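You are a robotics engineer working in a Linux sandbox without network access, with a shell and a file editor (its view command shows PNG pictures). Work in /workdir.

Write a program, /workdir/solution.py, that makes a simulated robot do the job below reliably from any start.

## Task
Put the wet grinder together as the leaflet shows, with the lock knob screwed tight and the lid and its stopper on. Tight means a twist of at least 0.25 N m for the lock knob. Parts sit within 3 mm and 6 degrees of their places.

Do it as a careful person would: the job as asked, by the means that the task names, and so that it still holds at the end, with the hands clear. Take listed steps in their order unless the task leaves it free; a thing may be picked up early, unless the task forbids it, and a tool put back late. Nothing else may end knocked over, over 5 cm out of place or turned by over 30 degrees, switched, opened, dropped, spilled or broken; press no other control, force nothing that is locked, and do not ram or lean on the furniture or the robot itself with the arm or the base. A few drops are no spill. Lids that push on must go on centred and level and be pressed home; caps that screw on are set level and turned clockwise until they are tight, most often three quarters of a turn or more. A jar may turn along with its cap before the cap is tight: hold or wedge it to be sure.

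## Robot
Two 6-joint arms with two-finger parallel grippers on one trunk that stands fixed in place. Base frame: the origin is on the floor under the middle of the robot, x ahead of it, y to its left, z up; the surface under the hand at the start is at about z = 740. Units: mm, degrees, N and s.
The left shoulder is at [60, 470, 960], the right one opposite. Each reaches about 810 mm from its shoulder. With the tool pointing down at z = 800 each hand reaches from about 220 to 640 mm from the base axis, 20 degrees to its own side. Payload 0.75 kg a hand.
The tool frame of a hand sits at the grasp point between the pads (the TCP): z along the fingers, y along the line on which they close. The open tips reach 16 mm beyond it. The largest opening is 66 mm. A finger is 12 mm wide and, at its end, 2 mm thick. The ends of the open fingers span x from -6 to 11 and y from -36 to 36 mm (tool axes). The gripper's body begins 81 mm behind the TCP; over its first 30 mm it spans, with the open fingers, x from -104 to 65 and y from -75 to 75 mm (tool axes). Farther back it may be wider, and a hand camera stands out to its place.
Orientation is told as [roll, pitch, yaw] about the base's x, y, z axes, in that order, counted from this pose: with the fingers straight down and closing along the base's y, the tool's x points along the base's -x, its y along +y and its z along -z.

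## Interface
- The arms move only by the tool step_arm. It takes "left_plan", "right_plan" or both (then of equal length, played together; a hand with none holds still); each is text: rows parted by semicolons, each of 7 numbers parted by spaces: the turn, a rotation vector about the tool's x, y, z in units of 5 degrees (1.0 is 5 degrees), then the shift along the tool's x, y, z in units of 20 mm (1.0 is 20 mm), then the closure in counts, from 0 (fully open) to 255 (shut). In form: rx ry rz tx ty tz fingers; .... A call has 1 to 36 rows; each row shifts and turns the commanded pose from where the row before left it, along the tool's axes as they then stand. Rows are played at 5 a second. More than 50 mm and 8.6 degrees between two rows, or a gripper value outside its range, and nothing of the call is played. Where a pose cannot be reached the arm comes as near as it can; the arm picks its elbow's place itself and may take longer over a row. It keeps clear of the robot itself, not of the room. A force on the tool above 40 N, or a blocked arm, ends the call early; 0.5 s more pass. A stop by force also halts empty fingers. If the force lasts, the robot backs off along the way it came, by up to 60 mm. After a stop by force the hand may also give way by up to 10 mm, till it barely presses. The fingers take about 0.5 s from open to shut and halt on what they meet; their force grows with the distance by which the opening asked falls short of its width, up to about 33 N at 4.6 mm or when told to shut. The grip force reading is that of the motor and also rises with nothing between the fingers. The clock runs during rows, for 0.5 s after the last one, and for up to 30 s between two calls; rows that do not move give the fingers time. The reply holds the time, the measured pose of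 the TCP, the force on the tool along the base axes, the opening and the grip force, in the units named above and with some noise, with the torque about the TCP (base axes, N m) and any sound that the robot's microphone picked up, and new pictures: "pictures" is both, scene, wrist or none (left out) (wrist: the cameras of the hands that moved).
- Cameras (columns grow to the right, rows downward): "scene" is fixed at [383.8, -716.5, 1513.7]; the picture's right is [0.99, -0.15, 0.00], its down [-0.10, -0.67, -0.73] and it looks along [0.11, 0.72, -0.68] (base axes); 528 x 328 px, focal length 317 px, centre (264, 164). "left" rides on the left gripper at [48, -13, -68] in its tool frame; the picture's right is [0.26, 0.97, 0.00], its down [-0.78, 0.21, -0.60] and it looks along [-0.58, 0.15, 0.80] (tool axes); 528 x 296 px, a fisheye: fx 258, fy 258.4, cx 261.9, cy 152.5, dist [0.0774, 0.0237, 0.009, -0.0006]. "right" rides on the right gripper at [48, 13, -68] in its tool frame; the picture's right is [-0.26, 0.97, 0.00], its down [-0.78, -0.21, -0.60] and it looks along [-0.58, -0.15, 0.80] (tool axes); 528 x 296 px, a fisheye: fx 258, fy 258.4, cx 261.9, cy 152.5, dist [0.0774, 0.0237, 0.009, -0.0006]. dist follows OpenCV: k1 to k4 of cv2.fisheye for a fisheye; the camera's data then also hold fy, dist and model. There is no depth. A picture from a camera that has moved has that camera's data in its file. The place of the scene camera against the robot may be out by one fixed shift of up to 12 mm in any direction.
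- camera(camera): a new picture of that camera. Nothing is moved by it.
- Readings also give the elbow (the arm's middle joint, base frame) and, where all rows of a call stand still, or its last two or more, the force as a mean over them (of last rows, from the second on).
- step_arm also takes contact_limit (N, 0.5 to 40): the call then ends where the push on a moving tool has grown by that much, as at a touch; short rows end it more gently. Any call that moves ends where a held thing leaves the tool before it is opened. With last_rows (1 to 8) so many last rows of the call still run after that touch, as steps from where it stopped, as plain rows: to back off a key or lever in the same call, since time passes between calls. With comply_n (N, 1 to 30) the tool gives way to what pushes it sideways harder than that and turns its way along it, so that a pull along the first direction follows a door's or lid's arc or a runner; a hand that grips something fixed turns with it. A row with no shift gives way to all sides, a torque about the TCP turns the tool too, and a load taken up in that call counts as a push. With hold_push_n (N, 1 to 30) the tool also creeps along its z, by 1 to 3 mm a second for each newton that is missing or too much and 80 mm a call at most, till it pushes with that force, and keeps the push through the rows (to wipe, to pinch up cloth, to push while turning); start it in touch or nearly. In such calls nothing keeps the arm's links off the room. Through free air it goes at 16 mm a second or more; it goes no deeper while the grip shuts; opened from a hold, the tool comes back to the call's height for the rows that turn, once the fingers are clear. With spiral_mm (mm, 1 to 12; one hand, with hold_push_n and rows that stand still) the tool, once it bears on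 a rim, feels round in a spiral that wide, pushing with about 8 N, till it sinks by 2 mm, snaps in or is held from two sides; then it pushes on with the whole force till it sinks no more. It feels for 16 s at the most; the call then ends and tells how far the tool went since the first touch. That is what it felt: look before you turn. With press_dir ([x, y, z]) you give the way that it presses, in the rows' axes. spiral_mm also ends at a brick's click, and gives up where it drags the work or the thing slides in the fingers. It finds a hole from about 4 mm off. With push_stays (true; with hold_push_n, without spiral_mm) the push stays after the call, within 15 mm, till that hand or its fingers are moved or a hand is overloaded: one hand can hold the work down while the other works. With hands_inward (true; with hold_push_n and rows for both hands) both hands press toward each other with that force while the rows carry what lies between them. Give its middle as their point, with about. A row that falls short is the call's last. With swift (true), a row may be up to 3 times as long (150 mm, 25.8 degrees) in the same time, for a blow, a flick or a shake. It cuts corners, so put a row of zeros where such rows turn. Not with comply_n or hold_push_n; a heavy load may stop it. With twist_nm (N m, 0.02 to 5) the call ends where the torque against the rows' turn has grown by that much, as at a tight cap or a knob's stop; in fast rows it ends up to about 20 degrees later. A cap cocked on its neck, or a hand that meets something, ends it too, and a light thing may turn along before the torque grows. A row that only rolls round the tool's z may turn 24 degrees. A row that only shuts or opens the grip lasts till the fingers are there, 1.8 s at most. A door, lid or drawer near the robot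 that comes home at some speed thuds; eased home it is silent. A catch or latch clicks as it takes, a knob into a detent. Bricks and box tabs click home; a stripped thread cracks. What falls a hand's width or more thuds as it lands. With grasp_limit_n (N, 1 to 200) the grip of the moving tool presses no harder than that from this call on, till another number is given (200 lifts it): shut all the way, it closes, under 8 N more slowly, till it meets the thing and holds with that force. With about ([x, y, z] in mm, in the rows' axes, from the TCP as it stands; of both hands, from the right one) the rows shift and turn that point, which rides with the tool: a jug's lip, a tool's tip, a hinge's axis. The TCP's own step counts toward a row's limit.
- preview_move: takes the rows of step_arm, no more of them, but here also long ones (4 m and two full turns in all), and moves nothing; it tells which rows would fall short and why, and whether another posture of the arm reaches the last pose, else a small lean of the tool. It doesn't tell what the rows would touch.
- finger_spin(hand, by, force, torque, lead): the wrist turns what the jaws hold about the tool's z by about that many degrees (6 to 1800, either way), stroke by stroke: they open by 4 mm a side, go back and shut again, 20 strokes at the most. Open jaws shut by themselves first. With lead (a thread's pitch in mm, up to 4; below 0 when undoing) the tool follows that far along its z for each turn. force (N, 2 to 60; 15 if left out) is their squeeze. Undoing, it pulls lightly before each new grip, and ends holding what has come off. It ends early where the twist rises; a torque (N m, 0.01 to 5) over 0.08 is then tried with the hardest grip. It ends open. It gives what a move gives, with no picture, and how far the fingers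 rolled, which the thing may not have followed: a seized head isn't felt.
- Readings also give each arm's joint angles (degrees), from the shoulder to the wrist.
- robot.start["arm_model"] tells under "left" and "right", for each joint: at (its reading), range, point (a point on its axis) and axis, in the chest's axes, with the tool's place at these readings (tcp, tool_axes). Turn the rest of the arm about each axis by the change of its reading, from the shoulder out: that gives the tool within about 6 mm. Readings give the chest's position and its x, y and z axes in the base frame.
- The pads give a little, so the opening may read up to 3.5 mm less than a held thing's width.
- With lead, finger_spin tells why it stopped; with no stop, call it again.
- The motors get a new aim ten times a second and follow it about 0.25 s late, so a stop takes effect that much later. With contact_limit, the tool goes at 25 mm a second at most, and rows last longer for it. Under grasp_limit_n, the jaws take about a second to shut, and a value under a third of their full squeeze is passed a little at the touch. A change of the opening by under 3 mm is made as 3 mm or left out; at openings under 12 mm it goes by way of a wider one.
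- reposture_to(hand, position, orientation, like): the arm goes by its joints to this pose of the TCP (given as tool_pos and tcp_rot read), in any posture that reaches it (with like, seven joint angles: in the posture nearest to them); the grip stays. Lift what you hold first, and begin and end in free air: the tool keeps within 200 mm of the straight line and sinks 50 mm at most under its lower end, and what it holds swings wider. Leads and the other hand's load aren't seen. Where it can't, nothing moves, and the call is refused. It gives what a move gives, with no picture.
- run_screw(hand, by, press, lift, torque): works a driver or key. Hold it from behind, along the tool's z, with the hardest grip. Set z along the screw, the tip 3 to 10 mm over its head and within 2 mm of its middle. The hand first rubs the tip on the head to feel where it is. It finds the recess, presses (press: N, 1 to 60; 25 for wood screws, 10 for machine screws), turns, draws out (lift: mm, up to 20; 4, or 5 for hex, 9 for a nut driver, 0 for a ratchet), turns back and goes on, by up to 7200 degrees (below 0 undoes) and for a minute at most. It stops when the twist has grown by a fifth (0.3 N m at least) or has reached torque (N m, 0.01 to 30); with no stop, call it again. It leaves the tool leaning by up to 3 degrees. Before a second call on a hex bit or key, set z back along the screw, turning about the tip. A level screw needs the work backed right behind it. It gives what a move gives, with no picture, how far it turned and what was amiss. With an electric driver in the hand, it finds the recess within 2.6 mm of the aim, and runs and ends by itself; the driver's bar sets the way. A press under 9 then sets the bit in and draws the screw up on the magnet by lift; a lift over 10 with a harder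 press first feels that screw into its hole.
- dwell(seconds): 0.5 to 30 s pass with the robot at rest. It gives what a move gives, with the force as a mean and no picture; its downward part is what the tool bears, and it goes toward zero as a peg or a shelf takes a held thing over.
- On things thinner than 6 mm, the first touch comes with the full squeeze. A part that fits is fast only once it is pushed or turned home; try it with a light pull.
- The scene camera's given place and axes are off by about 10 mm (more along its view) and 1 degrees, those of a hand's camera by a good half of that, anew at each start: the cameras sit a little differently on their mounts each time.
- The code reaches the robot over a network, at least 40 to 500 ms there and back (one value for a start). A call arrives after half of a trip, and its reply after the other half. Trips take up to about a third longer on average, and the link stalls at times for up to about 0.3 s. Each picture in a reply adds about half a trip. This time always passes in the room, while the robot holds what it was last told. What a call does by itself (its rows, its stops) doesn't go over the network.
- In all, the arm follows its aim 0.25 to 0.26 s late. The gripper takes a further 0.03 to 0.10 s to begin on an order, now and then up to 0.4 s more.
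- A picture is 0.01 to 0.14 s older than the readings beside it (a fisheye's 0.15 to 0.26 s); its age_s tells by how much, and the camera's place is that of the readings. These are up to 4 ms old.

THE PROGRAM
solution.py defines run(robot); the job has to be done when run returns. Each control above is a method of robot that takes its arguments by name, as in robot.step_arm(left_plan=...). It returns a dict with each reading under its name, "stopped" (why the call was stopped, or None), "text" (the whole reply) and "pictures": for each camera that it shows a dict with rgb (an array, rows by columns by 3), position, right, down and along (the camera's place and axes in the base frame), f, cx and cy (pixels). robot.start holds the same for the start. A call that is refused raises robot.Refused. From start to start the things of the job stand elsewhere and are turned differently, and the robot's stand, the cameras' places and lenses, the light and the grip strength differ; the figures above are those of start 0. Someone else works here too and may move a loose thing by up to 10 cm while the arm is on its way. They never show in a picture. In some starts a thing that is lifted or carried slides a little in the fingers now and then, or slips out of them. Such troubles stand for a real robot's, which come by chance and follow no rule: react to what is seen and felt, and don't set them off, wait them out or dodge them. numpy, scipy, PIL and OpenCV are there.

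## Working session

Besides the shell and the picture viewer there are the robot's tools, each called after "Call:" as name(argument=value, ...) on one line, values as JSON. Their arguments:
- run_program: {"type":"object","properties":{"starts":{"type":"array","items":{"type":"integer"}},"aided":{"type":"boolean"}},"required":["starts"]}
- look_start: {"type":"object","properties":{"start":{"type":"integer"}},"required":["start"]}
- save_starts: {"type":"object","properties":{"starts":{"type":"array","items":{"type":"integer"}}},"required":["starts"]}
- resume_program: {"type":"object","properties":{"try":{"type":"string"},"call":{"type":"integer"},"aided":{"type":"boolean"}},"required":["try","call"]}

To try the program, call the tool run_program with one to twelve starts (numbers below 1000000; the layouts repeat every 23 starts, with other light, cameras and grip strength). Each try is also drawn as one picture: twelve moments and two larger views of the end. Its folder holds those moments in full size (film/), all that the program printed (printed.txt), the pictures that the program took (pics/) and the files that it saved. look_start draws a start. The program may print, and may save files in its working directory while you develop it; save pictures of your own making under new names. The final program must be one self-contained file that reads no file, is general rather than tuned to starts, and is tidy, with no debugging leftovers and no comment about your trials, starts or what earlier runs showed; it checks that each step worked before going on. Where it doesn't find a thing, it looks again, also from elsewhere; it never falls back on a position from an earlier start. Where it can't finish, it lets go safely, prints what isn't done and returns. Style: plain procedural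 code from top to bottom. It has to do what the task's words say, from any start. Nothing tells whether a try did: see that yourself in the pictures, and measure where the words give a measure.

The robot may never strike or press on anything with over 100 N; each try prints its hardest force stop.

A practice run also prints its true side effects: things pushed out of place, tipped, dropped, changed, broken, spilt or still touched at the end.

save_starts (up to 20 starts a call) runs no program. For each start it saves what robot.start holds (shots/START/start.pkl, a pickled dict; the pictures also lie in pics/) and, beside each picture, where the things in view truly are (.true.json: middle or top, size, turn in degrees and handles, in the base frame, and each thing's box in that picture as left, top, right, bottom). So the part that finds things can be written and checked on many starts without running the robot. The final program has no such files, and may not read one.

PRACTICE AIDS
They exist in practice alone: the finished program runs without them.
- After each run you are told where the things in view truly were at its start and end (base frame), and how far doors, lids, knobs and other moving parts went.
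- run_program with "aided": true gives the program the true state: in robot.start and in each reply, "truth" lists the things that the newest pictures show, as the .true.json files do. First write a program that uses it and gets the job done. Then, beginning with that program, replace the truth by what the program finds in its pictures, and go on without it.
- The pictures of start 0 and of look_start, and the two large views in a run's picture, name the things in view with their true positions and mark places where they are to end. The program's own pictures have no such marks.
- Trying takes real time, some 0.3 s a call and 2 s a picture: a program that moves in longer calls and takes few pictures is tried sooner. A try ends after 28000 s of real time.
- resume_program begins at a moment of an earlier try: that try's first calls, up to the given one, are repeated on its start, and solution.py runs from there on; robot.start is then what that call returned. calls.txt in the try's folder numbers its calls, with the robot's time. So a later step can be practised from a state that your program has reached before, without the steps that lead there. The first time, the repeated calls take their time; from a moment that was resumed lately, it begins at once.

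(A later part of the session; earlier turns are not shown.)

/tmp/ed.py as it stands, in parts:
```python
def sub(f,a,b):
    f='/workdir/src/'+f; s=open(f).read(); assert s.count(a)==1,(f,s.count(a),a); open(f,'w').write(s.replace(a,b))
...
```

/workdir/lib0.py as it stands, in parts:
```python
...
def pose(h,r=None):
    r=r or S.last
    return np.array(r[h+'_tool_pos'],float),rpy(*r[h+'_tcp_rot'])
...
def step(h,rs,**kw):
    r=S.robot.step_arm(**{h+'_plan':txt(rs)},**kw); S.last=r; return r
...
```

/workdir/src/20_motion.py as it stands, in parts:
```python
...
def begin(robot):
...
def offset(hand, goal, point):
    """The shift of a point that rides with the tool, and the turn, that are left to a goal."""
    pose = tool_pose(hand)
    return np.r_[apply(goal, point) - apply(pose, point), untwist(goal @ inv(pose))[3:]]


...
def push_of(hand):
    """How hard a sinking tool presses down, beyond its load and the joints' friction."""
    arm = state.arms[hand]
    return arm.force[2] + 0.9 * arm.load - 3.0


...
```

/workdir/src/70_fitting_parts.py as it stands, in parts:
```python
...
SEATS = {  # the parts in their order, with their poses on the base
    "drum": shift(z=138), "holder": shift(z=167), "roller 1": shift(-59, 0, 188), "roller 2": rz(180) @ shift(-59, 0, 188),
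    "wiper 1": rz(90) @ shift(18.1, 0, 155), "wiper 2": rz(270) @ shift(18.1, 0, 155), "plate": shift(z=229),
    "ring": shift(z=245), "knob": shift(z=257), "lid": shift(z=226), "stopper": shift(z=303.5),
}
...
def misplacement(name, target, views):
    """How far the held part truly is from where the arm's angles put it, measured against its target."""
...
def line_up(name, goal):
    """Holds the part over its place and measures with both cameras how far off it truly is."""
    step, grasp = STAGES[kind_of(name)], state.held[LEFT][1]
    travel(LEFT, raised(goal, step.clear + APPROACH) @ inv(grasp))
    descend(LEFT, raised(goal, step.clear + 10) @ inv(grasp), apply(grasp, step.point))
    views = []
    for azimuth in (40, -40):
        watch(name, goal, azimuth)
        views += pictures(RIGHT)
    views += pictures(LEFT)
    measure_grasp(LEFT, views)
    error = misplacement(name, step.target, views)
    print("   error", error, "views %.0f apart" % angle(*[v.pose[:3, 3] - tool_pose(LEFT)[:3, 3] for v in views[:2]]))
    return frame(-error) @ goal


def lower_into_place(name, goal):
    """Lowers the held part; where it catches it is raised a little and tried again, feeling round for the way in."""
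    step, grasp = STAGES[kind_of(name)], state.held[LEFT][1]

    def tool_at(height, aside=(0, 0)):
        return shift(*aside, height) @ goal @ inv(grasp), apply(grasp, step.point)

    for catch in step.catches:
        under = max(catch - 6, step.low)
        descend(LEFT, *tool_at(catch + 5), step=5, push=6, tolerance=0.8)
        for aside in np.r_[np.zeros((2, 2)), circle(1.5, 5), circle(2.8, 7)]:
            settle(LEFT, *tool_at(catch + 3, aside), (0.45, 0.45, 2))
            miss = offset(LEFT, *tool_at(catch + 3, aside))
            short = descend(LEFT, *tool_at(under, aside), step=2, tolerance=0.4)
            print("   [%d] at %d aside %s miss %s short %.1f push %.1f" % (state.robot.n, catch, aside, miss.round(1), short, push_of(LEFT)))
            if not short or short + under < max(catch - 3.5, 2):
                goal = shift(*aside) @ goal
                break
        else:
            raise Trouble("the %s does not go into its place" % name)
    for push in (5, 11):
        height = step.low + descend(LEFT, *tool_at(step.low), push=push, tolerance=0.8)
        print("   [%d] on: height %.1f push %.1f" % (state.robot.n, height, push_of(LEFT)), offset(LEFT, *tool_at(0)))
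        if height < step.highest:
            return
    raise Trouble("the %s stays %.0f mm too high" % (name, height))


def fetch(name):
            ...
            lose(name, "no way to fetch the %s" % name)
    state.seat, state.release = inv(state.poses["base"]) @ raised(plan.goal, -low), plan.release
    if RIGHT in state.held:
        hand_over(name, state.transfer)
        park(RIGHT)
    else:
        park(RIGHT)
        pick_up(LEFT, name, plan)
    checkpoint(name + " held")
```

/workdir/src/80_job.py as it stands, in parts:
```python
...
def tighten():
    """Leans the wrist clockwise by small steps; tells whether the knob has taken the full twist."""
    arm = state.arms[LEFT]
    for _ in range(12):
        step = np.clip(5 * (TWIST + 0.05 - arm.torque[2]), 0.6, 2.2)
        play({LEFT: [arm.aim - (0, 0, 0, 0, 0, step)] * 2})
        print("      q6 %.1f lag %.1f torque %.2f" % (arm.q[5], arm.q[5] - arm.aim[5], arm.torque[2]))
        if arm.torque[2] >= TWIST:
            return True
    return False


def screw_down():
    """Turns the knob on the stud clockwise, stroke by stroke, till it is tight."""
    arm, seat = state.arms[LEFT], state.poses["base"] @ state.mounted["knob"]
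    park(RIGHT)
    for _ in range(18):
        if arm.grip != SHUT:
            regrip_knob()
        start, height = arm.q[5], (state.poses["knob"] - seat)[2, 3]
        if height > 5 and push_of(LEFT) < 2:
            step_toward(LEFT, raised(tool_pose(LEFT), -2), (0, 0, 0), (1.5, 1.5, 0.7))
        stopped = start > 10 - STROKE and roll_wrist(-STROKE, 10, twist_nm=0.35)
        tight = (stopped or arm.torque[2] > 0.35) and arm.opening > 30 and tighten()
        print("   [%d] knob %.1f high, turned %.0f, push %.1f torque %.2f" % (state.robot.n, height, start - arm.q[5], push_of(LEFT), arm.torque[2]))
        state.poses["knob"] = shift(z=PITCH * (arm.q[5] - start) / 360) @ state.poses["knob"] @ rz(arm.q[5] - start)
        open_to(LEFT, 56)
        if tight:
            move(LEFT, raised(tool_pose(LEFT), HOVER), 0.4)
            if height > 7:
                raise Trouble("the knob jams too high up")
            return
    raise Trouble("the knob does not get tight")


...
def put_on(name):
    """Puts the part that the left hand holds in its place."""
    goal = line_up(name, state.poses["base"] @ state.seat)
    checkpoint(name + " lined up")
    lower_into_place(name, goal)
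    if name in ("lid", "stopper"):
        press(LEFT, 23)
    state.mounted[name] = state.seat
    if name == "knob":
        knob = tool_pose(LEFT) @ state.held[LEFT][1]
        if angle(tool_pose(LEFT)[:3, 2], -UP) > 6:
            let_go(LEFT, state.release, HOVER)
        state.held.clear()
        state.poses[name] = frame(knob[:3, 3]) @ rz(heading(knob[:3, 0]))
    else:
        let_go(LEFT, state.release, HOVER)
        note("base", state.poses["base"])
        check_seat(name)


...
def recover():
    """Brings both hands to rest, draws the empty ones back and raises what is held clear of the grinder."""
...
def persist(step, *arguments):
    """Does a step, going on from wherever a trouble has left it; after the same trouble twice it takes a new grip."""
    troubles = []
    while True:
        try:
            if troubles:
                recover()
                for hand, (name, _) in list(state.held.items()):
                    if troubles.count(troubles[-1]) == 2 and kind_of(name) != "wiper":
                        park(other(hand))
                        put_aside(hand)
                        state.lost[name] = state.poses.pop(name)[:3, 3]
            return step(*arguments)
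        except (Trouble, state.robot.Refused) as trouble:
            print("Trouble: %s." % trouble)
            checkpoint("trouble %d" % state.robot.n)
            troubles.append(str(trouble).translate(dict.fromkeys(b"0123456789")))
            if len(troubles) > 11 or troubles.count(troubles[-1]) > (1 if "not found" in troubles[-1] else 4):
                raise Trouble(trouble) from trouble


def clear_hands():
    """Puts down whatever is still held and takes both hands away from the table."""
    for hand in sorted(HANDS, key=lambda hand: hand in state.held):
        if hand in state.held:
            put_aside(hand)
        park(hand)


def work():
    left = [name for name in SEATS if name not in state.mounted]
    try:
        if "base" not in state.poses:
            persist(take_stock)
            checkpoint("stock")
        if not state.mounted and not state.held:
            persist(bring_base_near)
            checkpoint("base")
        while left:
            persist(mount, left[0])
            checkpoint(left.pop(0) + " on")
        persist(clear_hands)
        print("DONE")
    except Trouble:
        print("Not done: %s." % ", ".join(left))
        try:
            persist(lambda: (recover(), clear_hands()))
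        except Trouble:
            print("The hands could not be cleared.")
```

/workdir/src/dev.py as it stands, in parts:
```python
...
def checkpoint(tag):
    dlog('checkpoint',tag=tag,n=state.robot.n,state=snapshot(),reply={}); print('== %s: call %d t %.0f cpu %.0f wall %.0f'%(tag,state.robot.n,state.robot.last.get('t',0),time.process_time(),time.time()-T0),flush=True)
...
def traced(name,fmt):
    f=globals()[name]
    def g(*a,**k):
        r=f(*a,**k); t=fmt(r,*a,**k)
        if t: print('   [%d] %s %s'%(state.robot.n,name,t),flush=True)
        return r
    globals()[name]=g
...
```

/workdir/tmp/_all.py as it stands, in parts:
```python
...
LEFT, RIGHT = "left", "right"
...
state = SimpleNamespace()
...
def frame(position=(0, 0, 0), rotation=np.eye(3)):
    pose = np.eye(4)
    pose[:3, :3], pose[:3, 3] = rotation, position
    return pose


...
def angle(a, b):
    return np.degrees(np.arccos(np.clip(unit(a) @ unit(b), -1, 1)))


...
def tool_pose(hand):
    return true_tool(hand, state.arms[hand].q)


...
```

```bash
cd /workdir; cp -r src /tmp/src_before_tidy; cat > /tmp/e1.py <<'EOF'
import sys; sys.path.insert(0,'/tmp')
from ed import *
sub('70_fitting_parts.py','''    error = misplacement(name, step.target, views)
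    print("   error", error, "views %.0f apart" % angle(*[v.pose[:3, 3] - tool_pose(LEFT)[:3, 3] for v in views[:2]]))
    return frame(-error) @ goal
''','''    return frame(-misplacement(name, step.target, views)) @ goal
''')
sub('70_fitting_parts.py','''            miss = offset(LEFT, *tool_at(catch + 3, aside))
''','')
sub('70_fitting_parts.py','''            print("   [%d] at %d aside %s miss %s short %.1f push %.1f" % (state.robot.n, catch, aside, miss.round(1), short, push_of(LEFT)))
''','')
sub('70_fitting_parts.py','''        print("   [%d] on: height %.1f push %.1f" % (state.robot.n, height, push_of(LEFT)), offset(LEFT, *tool_at(0)))
''','')
sub('70_fitting_parts.py','''    checkpoint(name + " held")
''','')
sub('80_job.py','''        print("      q6 %.1f lag %.1f torque %.2f" % (arm.q[5], arm.q[5] - arm.aim[5], arm.torque[2]))
''','')
sub('80_job.py','''        print("   [%d] knob %.1f high, turned %.0f, push %.1f torque %.2f" % (state.robot.n, height, start - arm.q[5], push_of(LEFT), arm.torque[2]))
''','')
sub('80_job.py','''    goal = line_up(name, state.poses["base"] @ state.seat)
    checkpoint(name + " lined up")
    lower_into_place(name, goal)
''','''    lower_into_place(name, line_up(name, state.poses["base"] @ state.seat))
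''')
sub('80_job.py','''            checkpoint("trouble %d" % state.robot.n)
''','')
s=open('/workdir/src/80_job.py').read()
s=s[:s.index('def work():')]+'''def give_up():
    recover()
    clear_hands()


def run(robot):
    begin(robot)
    to_do = list(SEATS)
    try:
        persist(take_stock)
        persist(bring_base_near)
        while to_do:
            persist(mount, to_do[0])
            print("The %s is on." % to_do.pop(0))
        persist(clear_hands)
    except Trouble:
        print("Not done: %s." % (", ".join(to_do) or "taking the hands away"))
        try:
            persist(give_up)
        except Trouble:
            print("The hands could not be cleared.")
'''
open('/workdir/src/80_job.py','w').write(s)
EOF
python3 /tmp/e1.py; grep -n "print\|checkpoint\|robot\.n" src/[0-9]*.py; cat src/50_planning.py
```

```text
src/80_job.py:157:            print("Trouble: %s." % trouble)
src/80_job.py:184:            print("The %s is on." % to_do.pop(0))
src/80_job.py:187:        print("Not done: %s." % (", ".join(to_do) or "taking the hands away"))
src/80_job.py:191:            print("The hands could not be cleared.")
# ---------------------------------------------------------------- planning

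ALL_ROUND = range(0, 360, 20)
GRIPS = {  # the pinch, its z toward the hand; directions of lean, width, depth for the fingertips, angles of lean, cost
    "post": [(shift(z=156), (-20, 0, 20), 15, 10, (30, 40, 50, 60), 0)],
    "drum": [(shift(z=54), ALL_ROUND, 26, 24, (20, 25), 0)],
    "lid": [(shift(z=80), ALL_ROUND, 48.4, 7.5, range(-10, 41, 10), 0)],
    "stopper": [(shift(z=23), ALL_ROUND, 18, 6.5, range(-30, 51, 10), 0),
                (shift(z=4) @ rx(180), ALL_ROUND, 37, 5.5, range(-30, 31, 15), 4)],
    "plate": [(shift(z=11.5), ALL_ROUND, 28, 4.8, range(-30, 51, 10), 0)],
    "ring": [(shift(z=7), ALL_ROUND, 23.8, 5.3, range(-40, 61, 10), 0)],
    "knob": [(shift(z=16), ALL_ROUND, 38.5, 8, range(-50, 61, 10), 0)],
    "holder": [(rz(turn) @ shift(27, 0, 56), (0, 180), 28.4, 26, range(-40, 71, 10), 0) for turn in range(0, 360, 90)]
              + [(rz(turn) @ shift(26, 0, 28) @ ry(90), (0, 180), 28.4, 7, range(-45, 46, 15), 4) for turn in range(0, 360, 90)],
    "roller": [(shift(z=23), (90, 270), 50, 9, range(-40, 41, 10), 0),
               (shift(38) @ ry(90), ALL_ROUND, 17.2, 9, range(-30, 31, 15), 4)],
    "wiper": [(shift(u, 0, 62), (0, 180), 5, 62, range(-45, 46, 15), u / 30) for u in (35, 45)]
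             + [(shift(66, 0, z), (90 + 90 * side,), 5, z, side * np.arange(30, 91, 15), 1) for z in (36, 48, 60) for side in (-1, 1)]
             + [(shift(3.8, 0, 48) @ rx(side) @ shift(z=2), (0, 180), 52, 6, range(-30, 31, 15), 4) for side in (-90, 90)],
}
ROUND = ("drum", "lid", "stopper", "plate", "ring", "knob")
FLATS = 22.5 * np.arange(-5, 6) - 5.25  # turns from a stone's rest in its chocks that bring a flat down, so that it won't roll
HOVER = 50.0
NEAREST = 160.0
STAND = (190.0, 845.0)  # the arms keep out of the space that is both behind this x and under this z
WALL = 660.0  # and on this side of this y


def other(hand):
    return RIGHT if hand == LEFT else LEFT


def standing(without=()):
    return [(shape_of(name), pose) for name, pose in state.poses.items() if name not in without]


def carried(hand, q):
    """The arm's bodies and the part that it holds."""
    things = arm_things(hand, q, state.arms[hand].opening)
    if hand in state.held:
        name, grasp = state.held[hand]
        things.append((shape_of(name), true_tool(hand, q) @ grasp))
    return things


def obstacles(hand):
    """What the arm must keep clear of: the things on the table, the other arm and what that holds."""
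    return standing() + carried(other(hand), state.arms[other(hand)].q)


def gap(moving, things, reach=30.0):
    """The least distance between the moving (shape, pose) bodies and the things, the table, the wall or the robot's stand."""
    points = np.concatenate([apply(pose, shape.skin) for shape, pose in moving])
    low, high = points.min(0), points.max(0)
    middles = [apply(pose, shape.middle) for shape, pose in things]
    near = [thing for thing, middle in zip(things, middles) if norm(middle - middle.clip(low, high)) < thing[0].radius + reach]
    return min(distance(near, points, reach).min(), low[2] - TABLE, WALL - high[1], (points[:, ::2] - STAND).max(1).min())


def hand_things(tool, opening):
    return [(state.shapes["palm"], tool)] + [(state.shapes["finger"], pose) for pose in finger_poses(tool, opening)]


def grips_of(name):
    """The ways to hold a part: the tool's pose in the part's frame before and after closing, the width, and a cost."""
    kind = kind_of(name)
    if kind not in state.grips:
        state.grips[kind] = []
        for pinch, azimuths, width, depth, leans, cost in GRIPS[kind]:
            for azimuth, lean, skew in product(azimuths, leans, (0, -15, 15) if kind == "holder" else (0,)):
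                beyond = (depth - 5.2 * abs(np.sin(np.radians(lean)))) / max(np.cos(np.radians(lean)), 0.1)
                pads = shift(-0.5 if kind == "knob" else -3.2, 0, min(beyond, 5 if skew else 10) - 16)
                tool, closed = (pinch @ pointing((0, 0, 0), azimuth + turn, lean) @ pads for turn in (skew, 0))
                skin = np.concatenate([apply(pose, shape.skin) for shape, pose in hand_things(tool, width + 6 + abs(skew) / 3)])
                if local_distance(shape_of(name), skin).min() > 0.5:
                    extra = (lean / (90 if kind in ("wiper", "post") else 30)) ** 2 + abs(skew) / 2
                    state.grips[kind].append(SimpleNamespace(tool=tool, closed=closed, width=width, cost=cost + extra,
                                                             up=pinch[:3, 2] @ closed[:3, :3]))
    return state.grips[kind]


def strain(hand, tools):
    """How awkward each tool pose is for the arm; infinite where it cannot be reached."""
    q = joints_for(hand, tools)
    cost = (np.maximum(0, 68 - q[..., 2]) / 22) ** 2 + (q[..., 3] / 60) ** 2 + ((q[..., 4] - 70) / 70) ** 2 + (q[..., 5] / 140) ** 4
    cost += (np.maximum(0, 34 - q[..., 2]) / 4) ** 2 + np.maximum(0, 1.5 - slack(q) / 5) ** 2
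    for failed in state.tried:
        cost += 6 * (norm(tools[..., :3, 3] - failed[:3, 3]) < 25) * (np.abs(tools - failed)[..., :3, :3].max((-1, -2)) < 0.3)
    wrist = tools[..., :3, 3] - HAND_LENGTH * tools[..., :3, 2]
    return np.where((slack(q) > 1) & (wrist[..., 0] > NEAREST + 10) & (wrist[..., 1] < WALL - 65), cost, np.inf)


def raised(poses, height):
    return poses + (shift(z=height) - np.eye(4))


def way_off(tools):
    """The way up and off a part, square to the line on which the fingers close."""
    return unit(UP - tools[..., :3, 1] * tools[..., 2:3, 1])


def backed(tools, height):
    moved = tools.copy()
    moved[..., :3, 3] += height * way_off(tools)
    return moved


def grip_costs(hand, name, poses, rise):
    """Cost of each grip at each pose of a part, if the arm can also raise it from there."""
    grips = grips_of(name)
    tools = np.array(poses)[:, None] @ np.array([grip.tool for grip in grips])
    costs = (strain(hand, tools) + strain(hand, backed(tools, rise))) / 2 + [grip.cost for grip in grips] + (tools[..., 2, 1] / 0.4) ** 2
    if kind_of(name) == "roller":
        costs += (np.maximum(0, norm((tools[..., :3, 3] - SHOULDER[hand])[..., :2]) - 590) / 12) ** 2
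    if name == "knob" and hand == LEFT:
        costs[:, [angle(grip.tool[:3, 2], -UP) > 1 for grip in grips]] += 3
    smooth = np.abs(joints_for(hand, tools) - joints_for(hand, backed(tools, rise))).max(-1) < 60
    return np.where(smooth & (np.abs(tools[..., 2, 1]) < 0.85) & (tools[..., 2, 2] < 0.2), costs, np.inf)


def crowding(hand, tool, width, things, rise):
    """Cost for coming close to things on the way down to a tool pose, and the opening to come with."""
    for spare, cost in ((24, 0), (14, 0.7), (8, 2)):
        opening = min(width + spare, FULL_OPENING)
        bodies = [arm_things(hand, joints_for(hand, backed(tool, z)), opening) for z in (0, 0.4 * rise, rise)]
        body = min(gap(arm[:2], things, 20) for arm in bodies)
        if body < 6:
            break
        tips = gap(bodies[0][2:], things, 6)
        higher = min(gap([(shape, frame(z * way_off(tool)) @ pose) for shape, pose in bodies[0][2:]], things, 6) for z in (5, 0.4 * rise, rise))
        if tips > 0.5 and higher > 2.5:
            return cost + ((20 - body) / 8) ** 2 + ((6 - higher) / 2.5) ** 2, opening
    return np.inf, FULL_OPENING


def twins_of(name, pose):
    """Poses in which a part is the same as in this one."""
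    return [pose @ rz(turn) for turn in (ALL_ROUND if name in ROUND else (0, 180) if name == "holder" else (0,))]


def plan_carry(hand, name, start, goals, rise, tries=60):
    """The best grip for taking a part from start to one of the goals, with its cost, or None."""
    things, grips = standing([name]), grips_of(name)
    costs = grip_costs(hand, name, [start], HOVER) + grip_costs(hand, name, goals, rise)
    best, known = None, {}
    for k, g in zip(*np.unravel_index(np.argsort(costs, None), costs.shape)):
        if not costs[k, g] < (best.cost if best else np.inf) or tries <= 0:
            break
        if g not in known:
            known[g], tries = crowding(hand, start @ grips[g].tool, grips[g].width, things, HOVER), tries - 1
        if costs[k, g] + known[g][0] < (best.cost if best else np.inf):
            at_goal, tries = crowding(hand, goals[k] @ grips[g].tool, grips[g].width, things, rise), tries - 1
            cost = costs[k, g] + known[g][0] + at_goal[0]
            if cost < (best.cost if best else np.inf):
                best = SimpleNamespace(cost=cost, grip=grips[g], goal=goals[k], opening=known[g][1], release=at_goal[1])
    return best


def free_spots(name):
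    """Level, free places on the table between the arms, the handiest first; the plate may also lie across a roller's chocks."""
    skin, things = shape_of(name).skin, standing((name, "board", "racks", "mat"))
    foot, radius = norm(skin[skin[:, 2] < skin[:, 2].min() + 3, :2]).max() + 5, norm(skin[:, :2]).max()
    racks = [(shape_of("racks"), state.poses["racks"])] if "racks" in state.poses else []
    level = [np.r_[apply(pose, (-71.5, y, 0))[:2], MAT + 4] for _, pose in racks for y in (9, 114) if name == "plate"]
    for x, y in product(np.arange(max(state.table_edge + 12, STAND[0] + 35) + foot, 560, 8), range(-230, 200, 6)):
        heights = support(np.c_[circle(foot, 16) + (x, y), np.zeros(16)])
        if np.ptp(heights) == 0 and distance(racks, np.array([[x, y, MAT + 2]]), 99).min() > foot + 3:
            level.append(np.array([x, y, heights[0]]))
    costs = {}
    for k, spot in enumerate(level):
        far = np.array([norm((spot - SHOULDER[hand])[:2]) for hand in HANDS])
        free = distance(things, spot + np.outer((10, 40, 70), UP), 150).min() - radius
        if free > 14 and far.max() < 730:
            costs[k] = (np.maximum(0, far - 520) ** 2).sum() / 60 ** 2 + (max(0, 80 - free) / 30) ** 2 + (max(0, 300 - spot[0]) / 30) ** 2
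    chosen = []
    for k in sorted(costs, key=costs.get):
        if all(norm(level[k] - spot) > 22 for spot in chosen):
            chosen.append(level[k])
    return chosen


def plan_relay(name, goals, rise):
    """A place where the right hand can put a part down and the left hand can take it on to a goal."""
    start, turns = state.poses[name], range(0, 180, 15) if name == "holder" else (0,)
    onward, fetch = grip_costs(LEFT, name, goals, rise).min(0), grip_costs(RIGHT, name, [start], HOVER)
    places = [frame(spot) @ rz(turn) for spot in free_spots(name)[:20] for turn in turns]
    bounds = [(onward + grip_costs(LEFT, name, [place], HOVER)).min() + (fetch + grip_costs(RIGHT, name, twins_of(name, place), HOVER)).min()
              for place in places]
    best, tried = None, 0
    for k in np.argsort(bounds):
        if not bounds[k] < (best.total - 1 if best else np.inf) or (best and tried > 12):
            break
        tried += 1
        second = plan_carry(LEFT, name, places[k], goals, rise, 14)
        first = second and plan_carry(RIGHT, name, start, twins_of(name, places[k]), HOVER, 30)
        if first and first.cost + second.cost < (best.total if best else np.inf):
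            best = SimpleNamespace(total=first.cost + second.cost, give=first, take=None)
    return best


def handy_grips(hand, name, poses, rise, count):
    """The best few grips for a part at one of the poses."""
    things, grips, found = standing([name]), grips_of(name), {}
    costs = grip_costs(hand, name, poses, rise)
    for k, g in zip(*np.unravel_index(np.argsort(costs, None)[:90], costs.shape)):
        if np.isfinite(costs[k, g]) and g not in found and len(found) < count:
            cost, opening = crowding(hand, poses[k] @ grips[g].tool, grips[g].width, things, rise)
            if np.isfinite(cost):
                found[g] = SimpleNamespace(cost=costs[k, g] + cost, grip=grips[g], goal=poses[k], opening=opening, release=opening)
    return list(found.values())


def hands_apart(give, take, width):
    """The least gap between two hands on one part, as the one comes and the other leaves."""
    wide, backs = min(width + 22, FULL_OPENING), [shift(z=-back) for back in (0, 20, 45)]
    cases = [(hand_things(give @ back, wide), hand_things(take, width)) for back in backs]
    cases += [(hand_things(take @ back, wide), hand_things(give, width)) for back in backs]
    return min(distance(still, np.concatenate([apply(pose, shape.skin) for shape, pose in moving])).min() for moving, still in cases)


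def meeting_place(name, give, take):
    """The cost and the pose of a part at which both arms can hold it by these tool poses."""
    rest = frame(rotation=state.poses[name][:3, :3])
    turns = np.array([rz(yaw) @ ry(tilt) @ rz(spin) for yaw in range(0, 360, 20) for tilt in (0, 30, 60, 90)
                      for spin in range(0, 360 if tilt else 1, 45)])
    poses = np.concatenate([shift(x, y, z) @ turns for x in (300, 380) for y in (-110, -30) for z in (940, 1040)])
    poses = poses @ rz(-heading(rest[:3, 1])) @ rest
    costs = sum(strain(hand, poses @ tool @ shift(z=-back)) for hand, tool in ((RIGHT, give), (LEFT, take)) for back in (0, HOVER)) / 2
    costs += (angle(poses[:, :3, :3] @ rest[2, :3], UP) / (20 if toppled(rest) and kind_of(name) == "roller" else 50)) ** 2
    things = standing([name])
    for k in np.argsort(costs)[:40]:
        if np.isfinite(costs[k]):
            right, left = ([arm_things(hand, joints_for(hand, poses[k] @ tool @ shift(z=-back)), FULL_OPENING) for back in (0, HOVER)]
                           for hand, tool in ((RIGHT, give), (LEFT, take)))
            if min([gap(arm, things, 40) for arm in right + left] + [gap(right[0][:1], left[0], 40), gap(left[0][:1], right[0], 40)]) > 35:
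                return costs[k], poses[k]
    return np.inf, None


def plan_handover(name, goals, rise):
    """The right hand's grip from which the left can best take a part on to a goal, and where they meet."""
    gives = handy_grips(RIGHT, name, [state.poses[name]], HOVER, 50)
    twins = [rx(turn) for turn in FLATS] if kind_of(name) == "roller" else [np.eye(4)]
    pairs = []
    for give, take, twin in product(gives, handy_grips(LEFT, name, goals, rise, 20), twins):
        if 55 < angle(give.grip.tool[:3, 2], (twin @ take.grip.tool)[:3, 2]) < 150:
            pairs.append((give.cost + take.cost, give, take, twin))
    best, tried = None, 0
    for cost, give, take, twin in sorted(pairs, key=lambda pair: pair[0]):
        if best and (tried > 25 or cost > best.total):
            break
        apart = hands_apart(give.grip.tool, twin @ take.grip.tool, take.grip.width)
        if apart > 5:
            more, place = meeting_place(name, give.grip.tool, twin @ take.grip.tool)
            cost, tried = cost + more + (max(0, 15 - apart) / 4) ** 2, tried + 1
            if cost < (best.total if best else np.inf):
                best = SimpleNamespace(total=cost, give=give, take=take, twin=twin, place=place)
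    return best


def plan_transfer(name, goals, rise):
    """How the right hand can best bring a part over: by way of the table, or from hand to hand."""
    relay = None if kind_of(name) in ("roller", "wiper") else plan_relay(name, goals, rise)
    handover = plan_handover(name, goals, rise) if relay is None or name == "holder" else None
    return min(filter(None, (relay, handover)), key=lambda plan: plan.total, default=None)


def plan_drag():
    """How far to draw the base toward the left arm, which cannot reach over the post from above where it stands."""
    base, shape = state.poses["base"], shape_of("base")
    outline = apply(base, np.r_[shape.skin, shape.skin[shape.skin[:, 2] < 14] * (1, 1, 0.3)])
    things = standing(("base", "post"))
    free, choices = distance(things, outline).min(), []
    for slant in range(-40, 21, 5):
        for length in range(0, 240, 6):
            step = -length * line_of_sight(bearing(LEFT, base[:3, 3]) - slant, 0)
            if distance(things, outline + step).min() < min(9, free - 0.5) or base[0, 3] + step[0] < state.table_edge + 140:
                break
            far = norm((base[:3, 3] + step - SHOULDER[LEFT])[:2])
            choices.append(((max(0, far - 490) / 15) ** 2 + (slant / 20) ** 2 + length / 40, step))
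    return min(choices, key=lambda choice: choice[0], default=(0, np.zeros(3)))[1]
```

```bash
cd /workdir; cat >> src/dev.py <<'EOF'
    traced('misplacement',lambda r,*a:'%s'%r)
    traced('descend',lambda r,h,g,*a,**k: sys._getframe(2).f_code.co_name=='lower_into_place' and 'short %.1f push %.1f'%(r,push_of(LEFT)))
    traced('tighten',lambda r:'%s torque %.2f'%(r,state.arms[LEFT].torque[2]))
    traced('roll_wrist',lambda r,to,*a,**k:to<0 and '%s q6 %.0f push %.1f torque %.2f'%(r,state.arms[LEFT].q[5],push_of(LEFT),state.arms[LEFT].torque[2]))
    traced('fetch',lambda r,n:checkpoint(n+(' held' if LEFT in state.held else ' fetch %d'%state.robot.n)))
    traced('line_up',lambda r,n,g:checkpoint(n+' lined up'))
    f=recover
    def g(): checkpoint('trouble %d'%state.robot.n); f()
    globals()['recover']=g
def work():
    to_do = [name for name in SEATS if name not in state.mounted]
    try:
        if "base" not in state.poses:
            persist(take_stock); checkpoint("stock")
        if not state.mounted and not state.held:
            persist(bring_base_near); checkpoint("base")
        while to_do:
            persist(mount, to_do[0]); checkpoint(to_do.pop(0) + " on")
        persist(clear_hands)
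        print("DONE")
    except Trouble:
        print("Not done: %s." % ", ".join(to_do))
        try: persist(give_up)
        except Trouble: print("The hands could not be cleared.")
EOF
cat > final.sh <<'EOF'
cat /workdir/src/[0-9]*.py > /workdir/solution.py
EOF
cp /tmp/fresh.py /tmp/main.py; python3 mk.py; python3 -m pyflakes solution.py 2>&1 | head; ls runs | tail -20; nproc; free -g
```

```text
python3.13: No module named pyflakes
030_start22
030_start34
030_start36
030_start38
030_start39
030_start44
031_start35
031_start37
031_start40
031_start41
031_start42
031_start43
032_start35
033_start35
034_start48
034_start52
034_start54
034_start62
034_start64
034_start67
2
               total        used        free      shared  buff/cache   available
Mem:               3           0           2           0           0           3
Swap:              0           0           0
```

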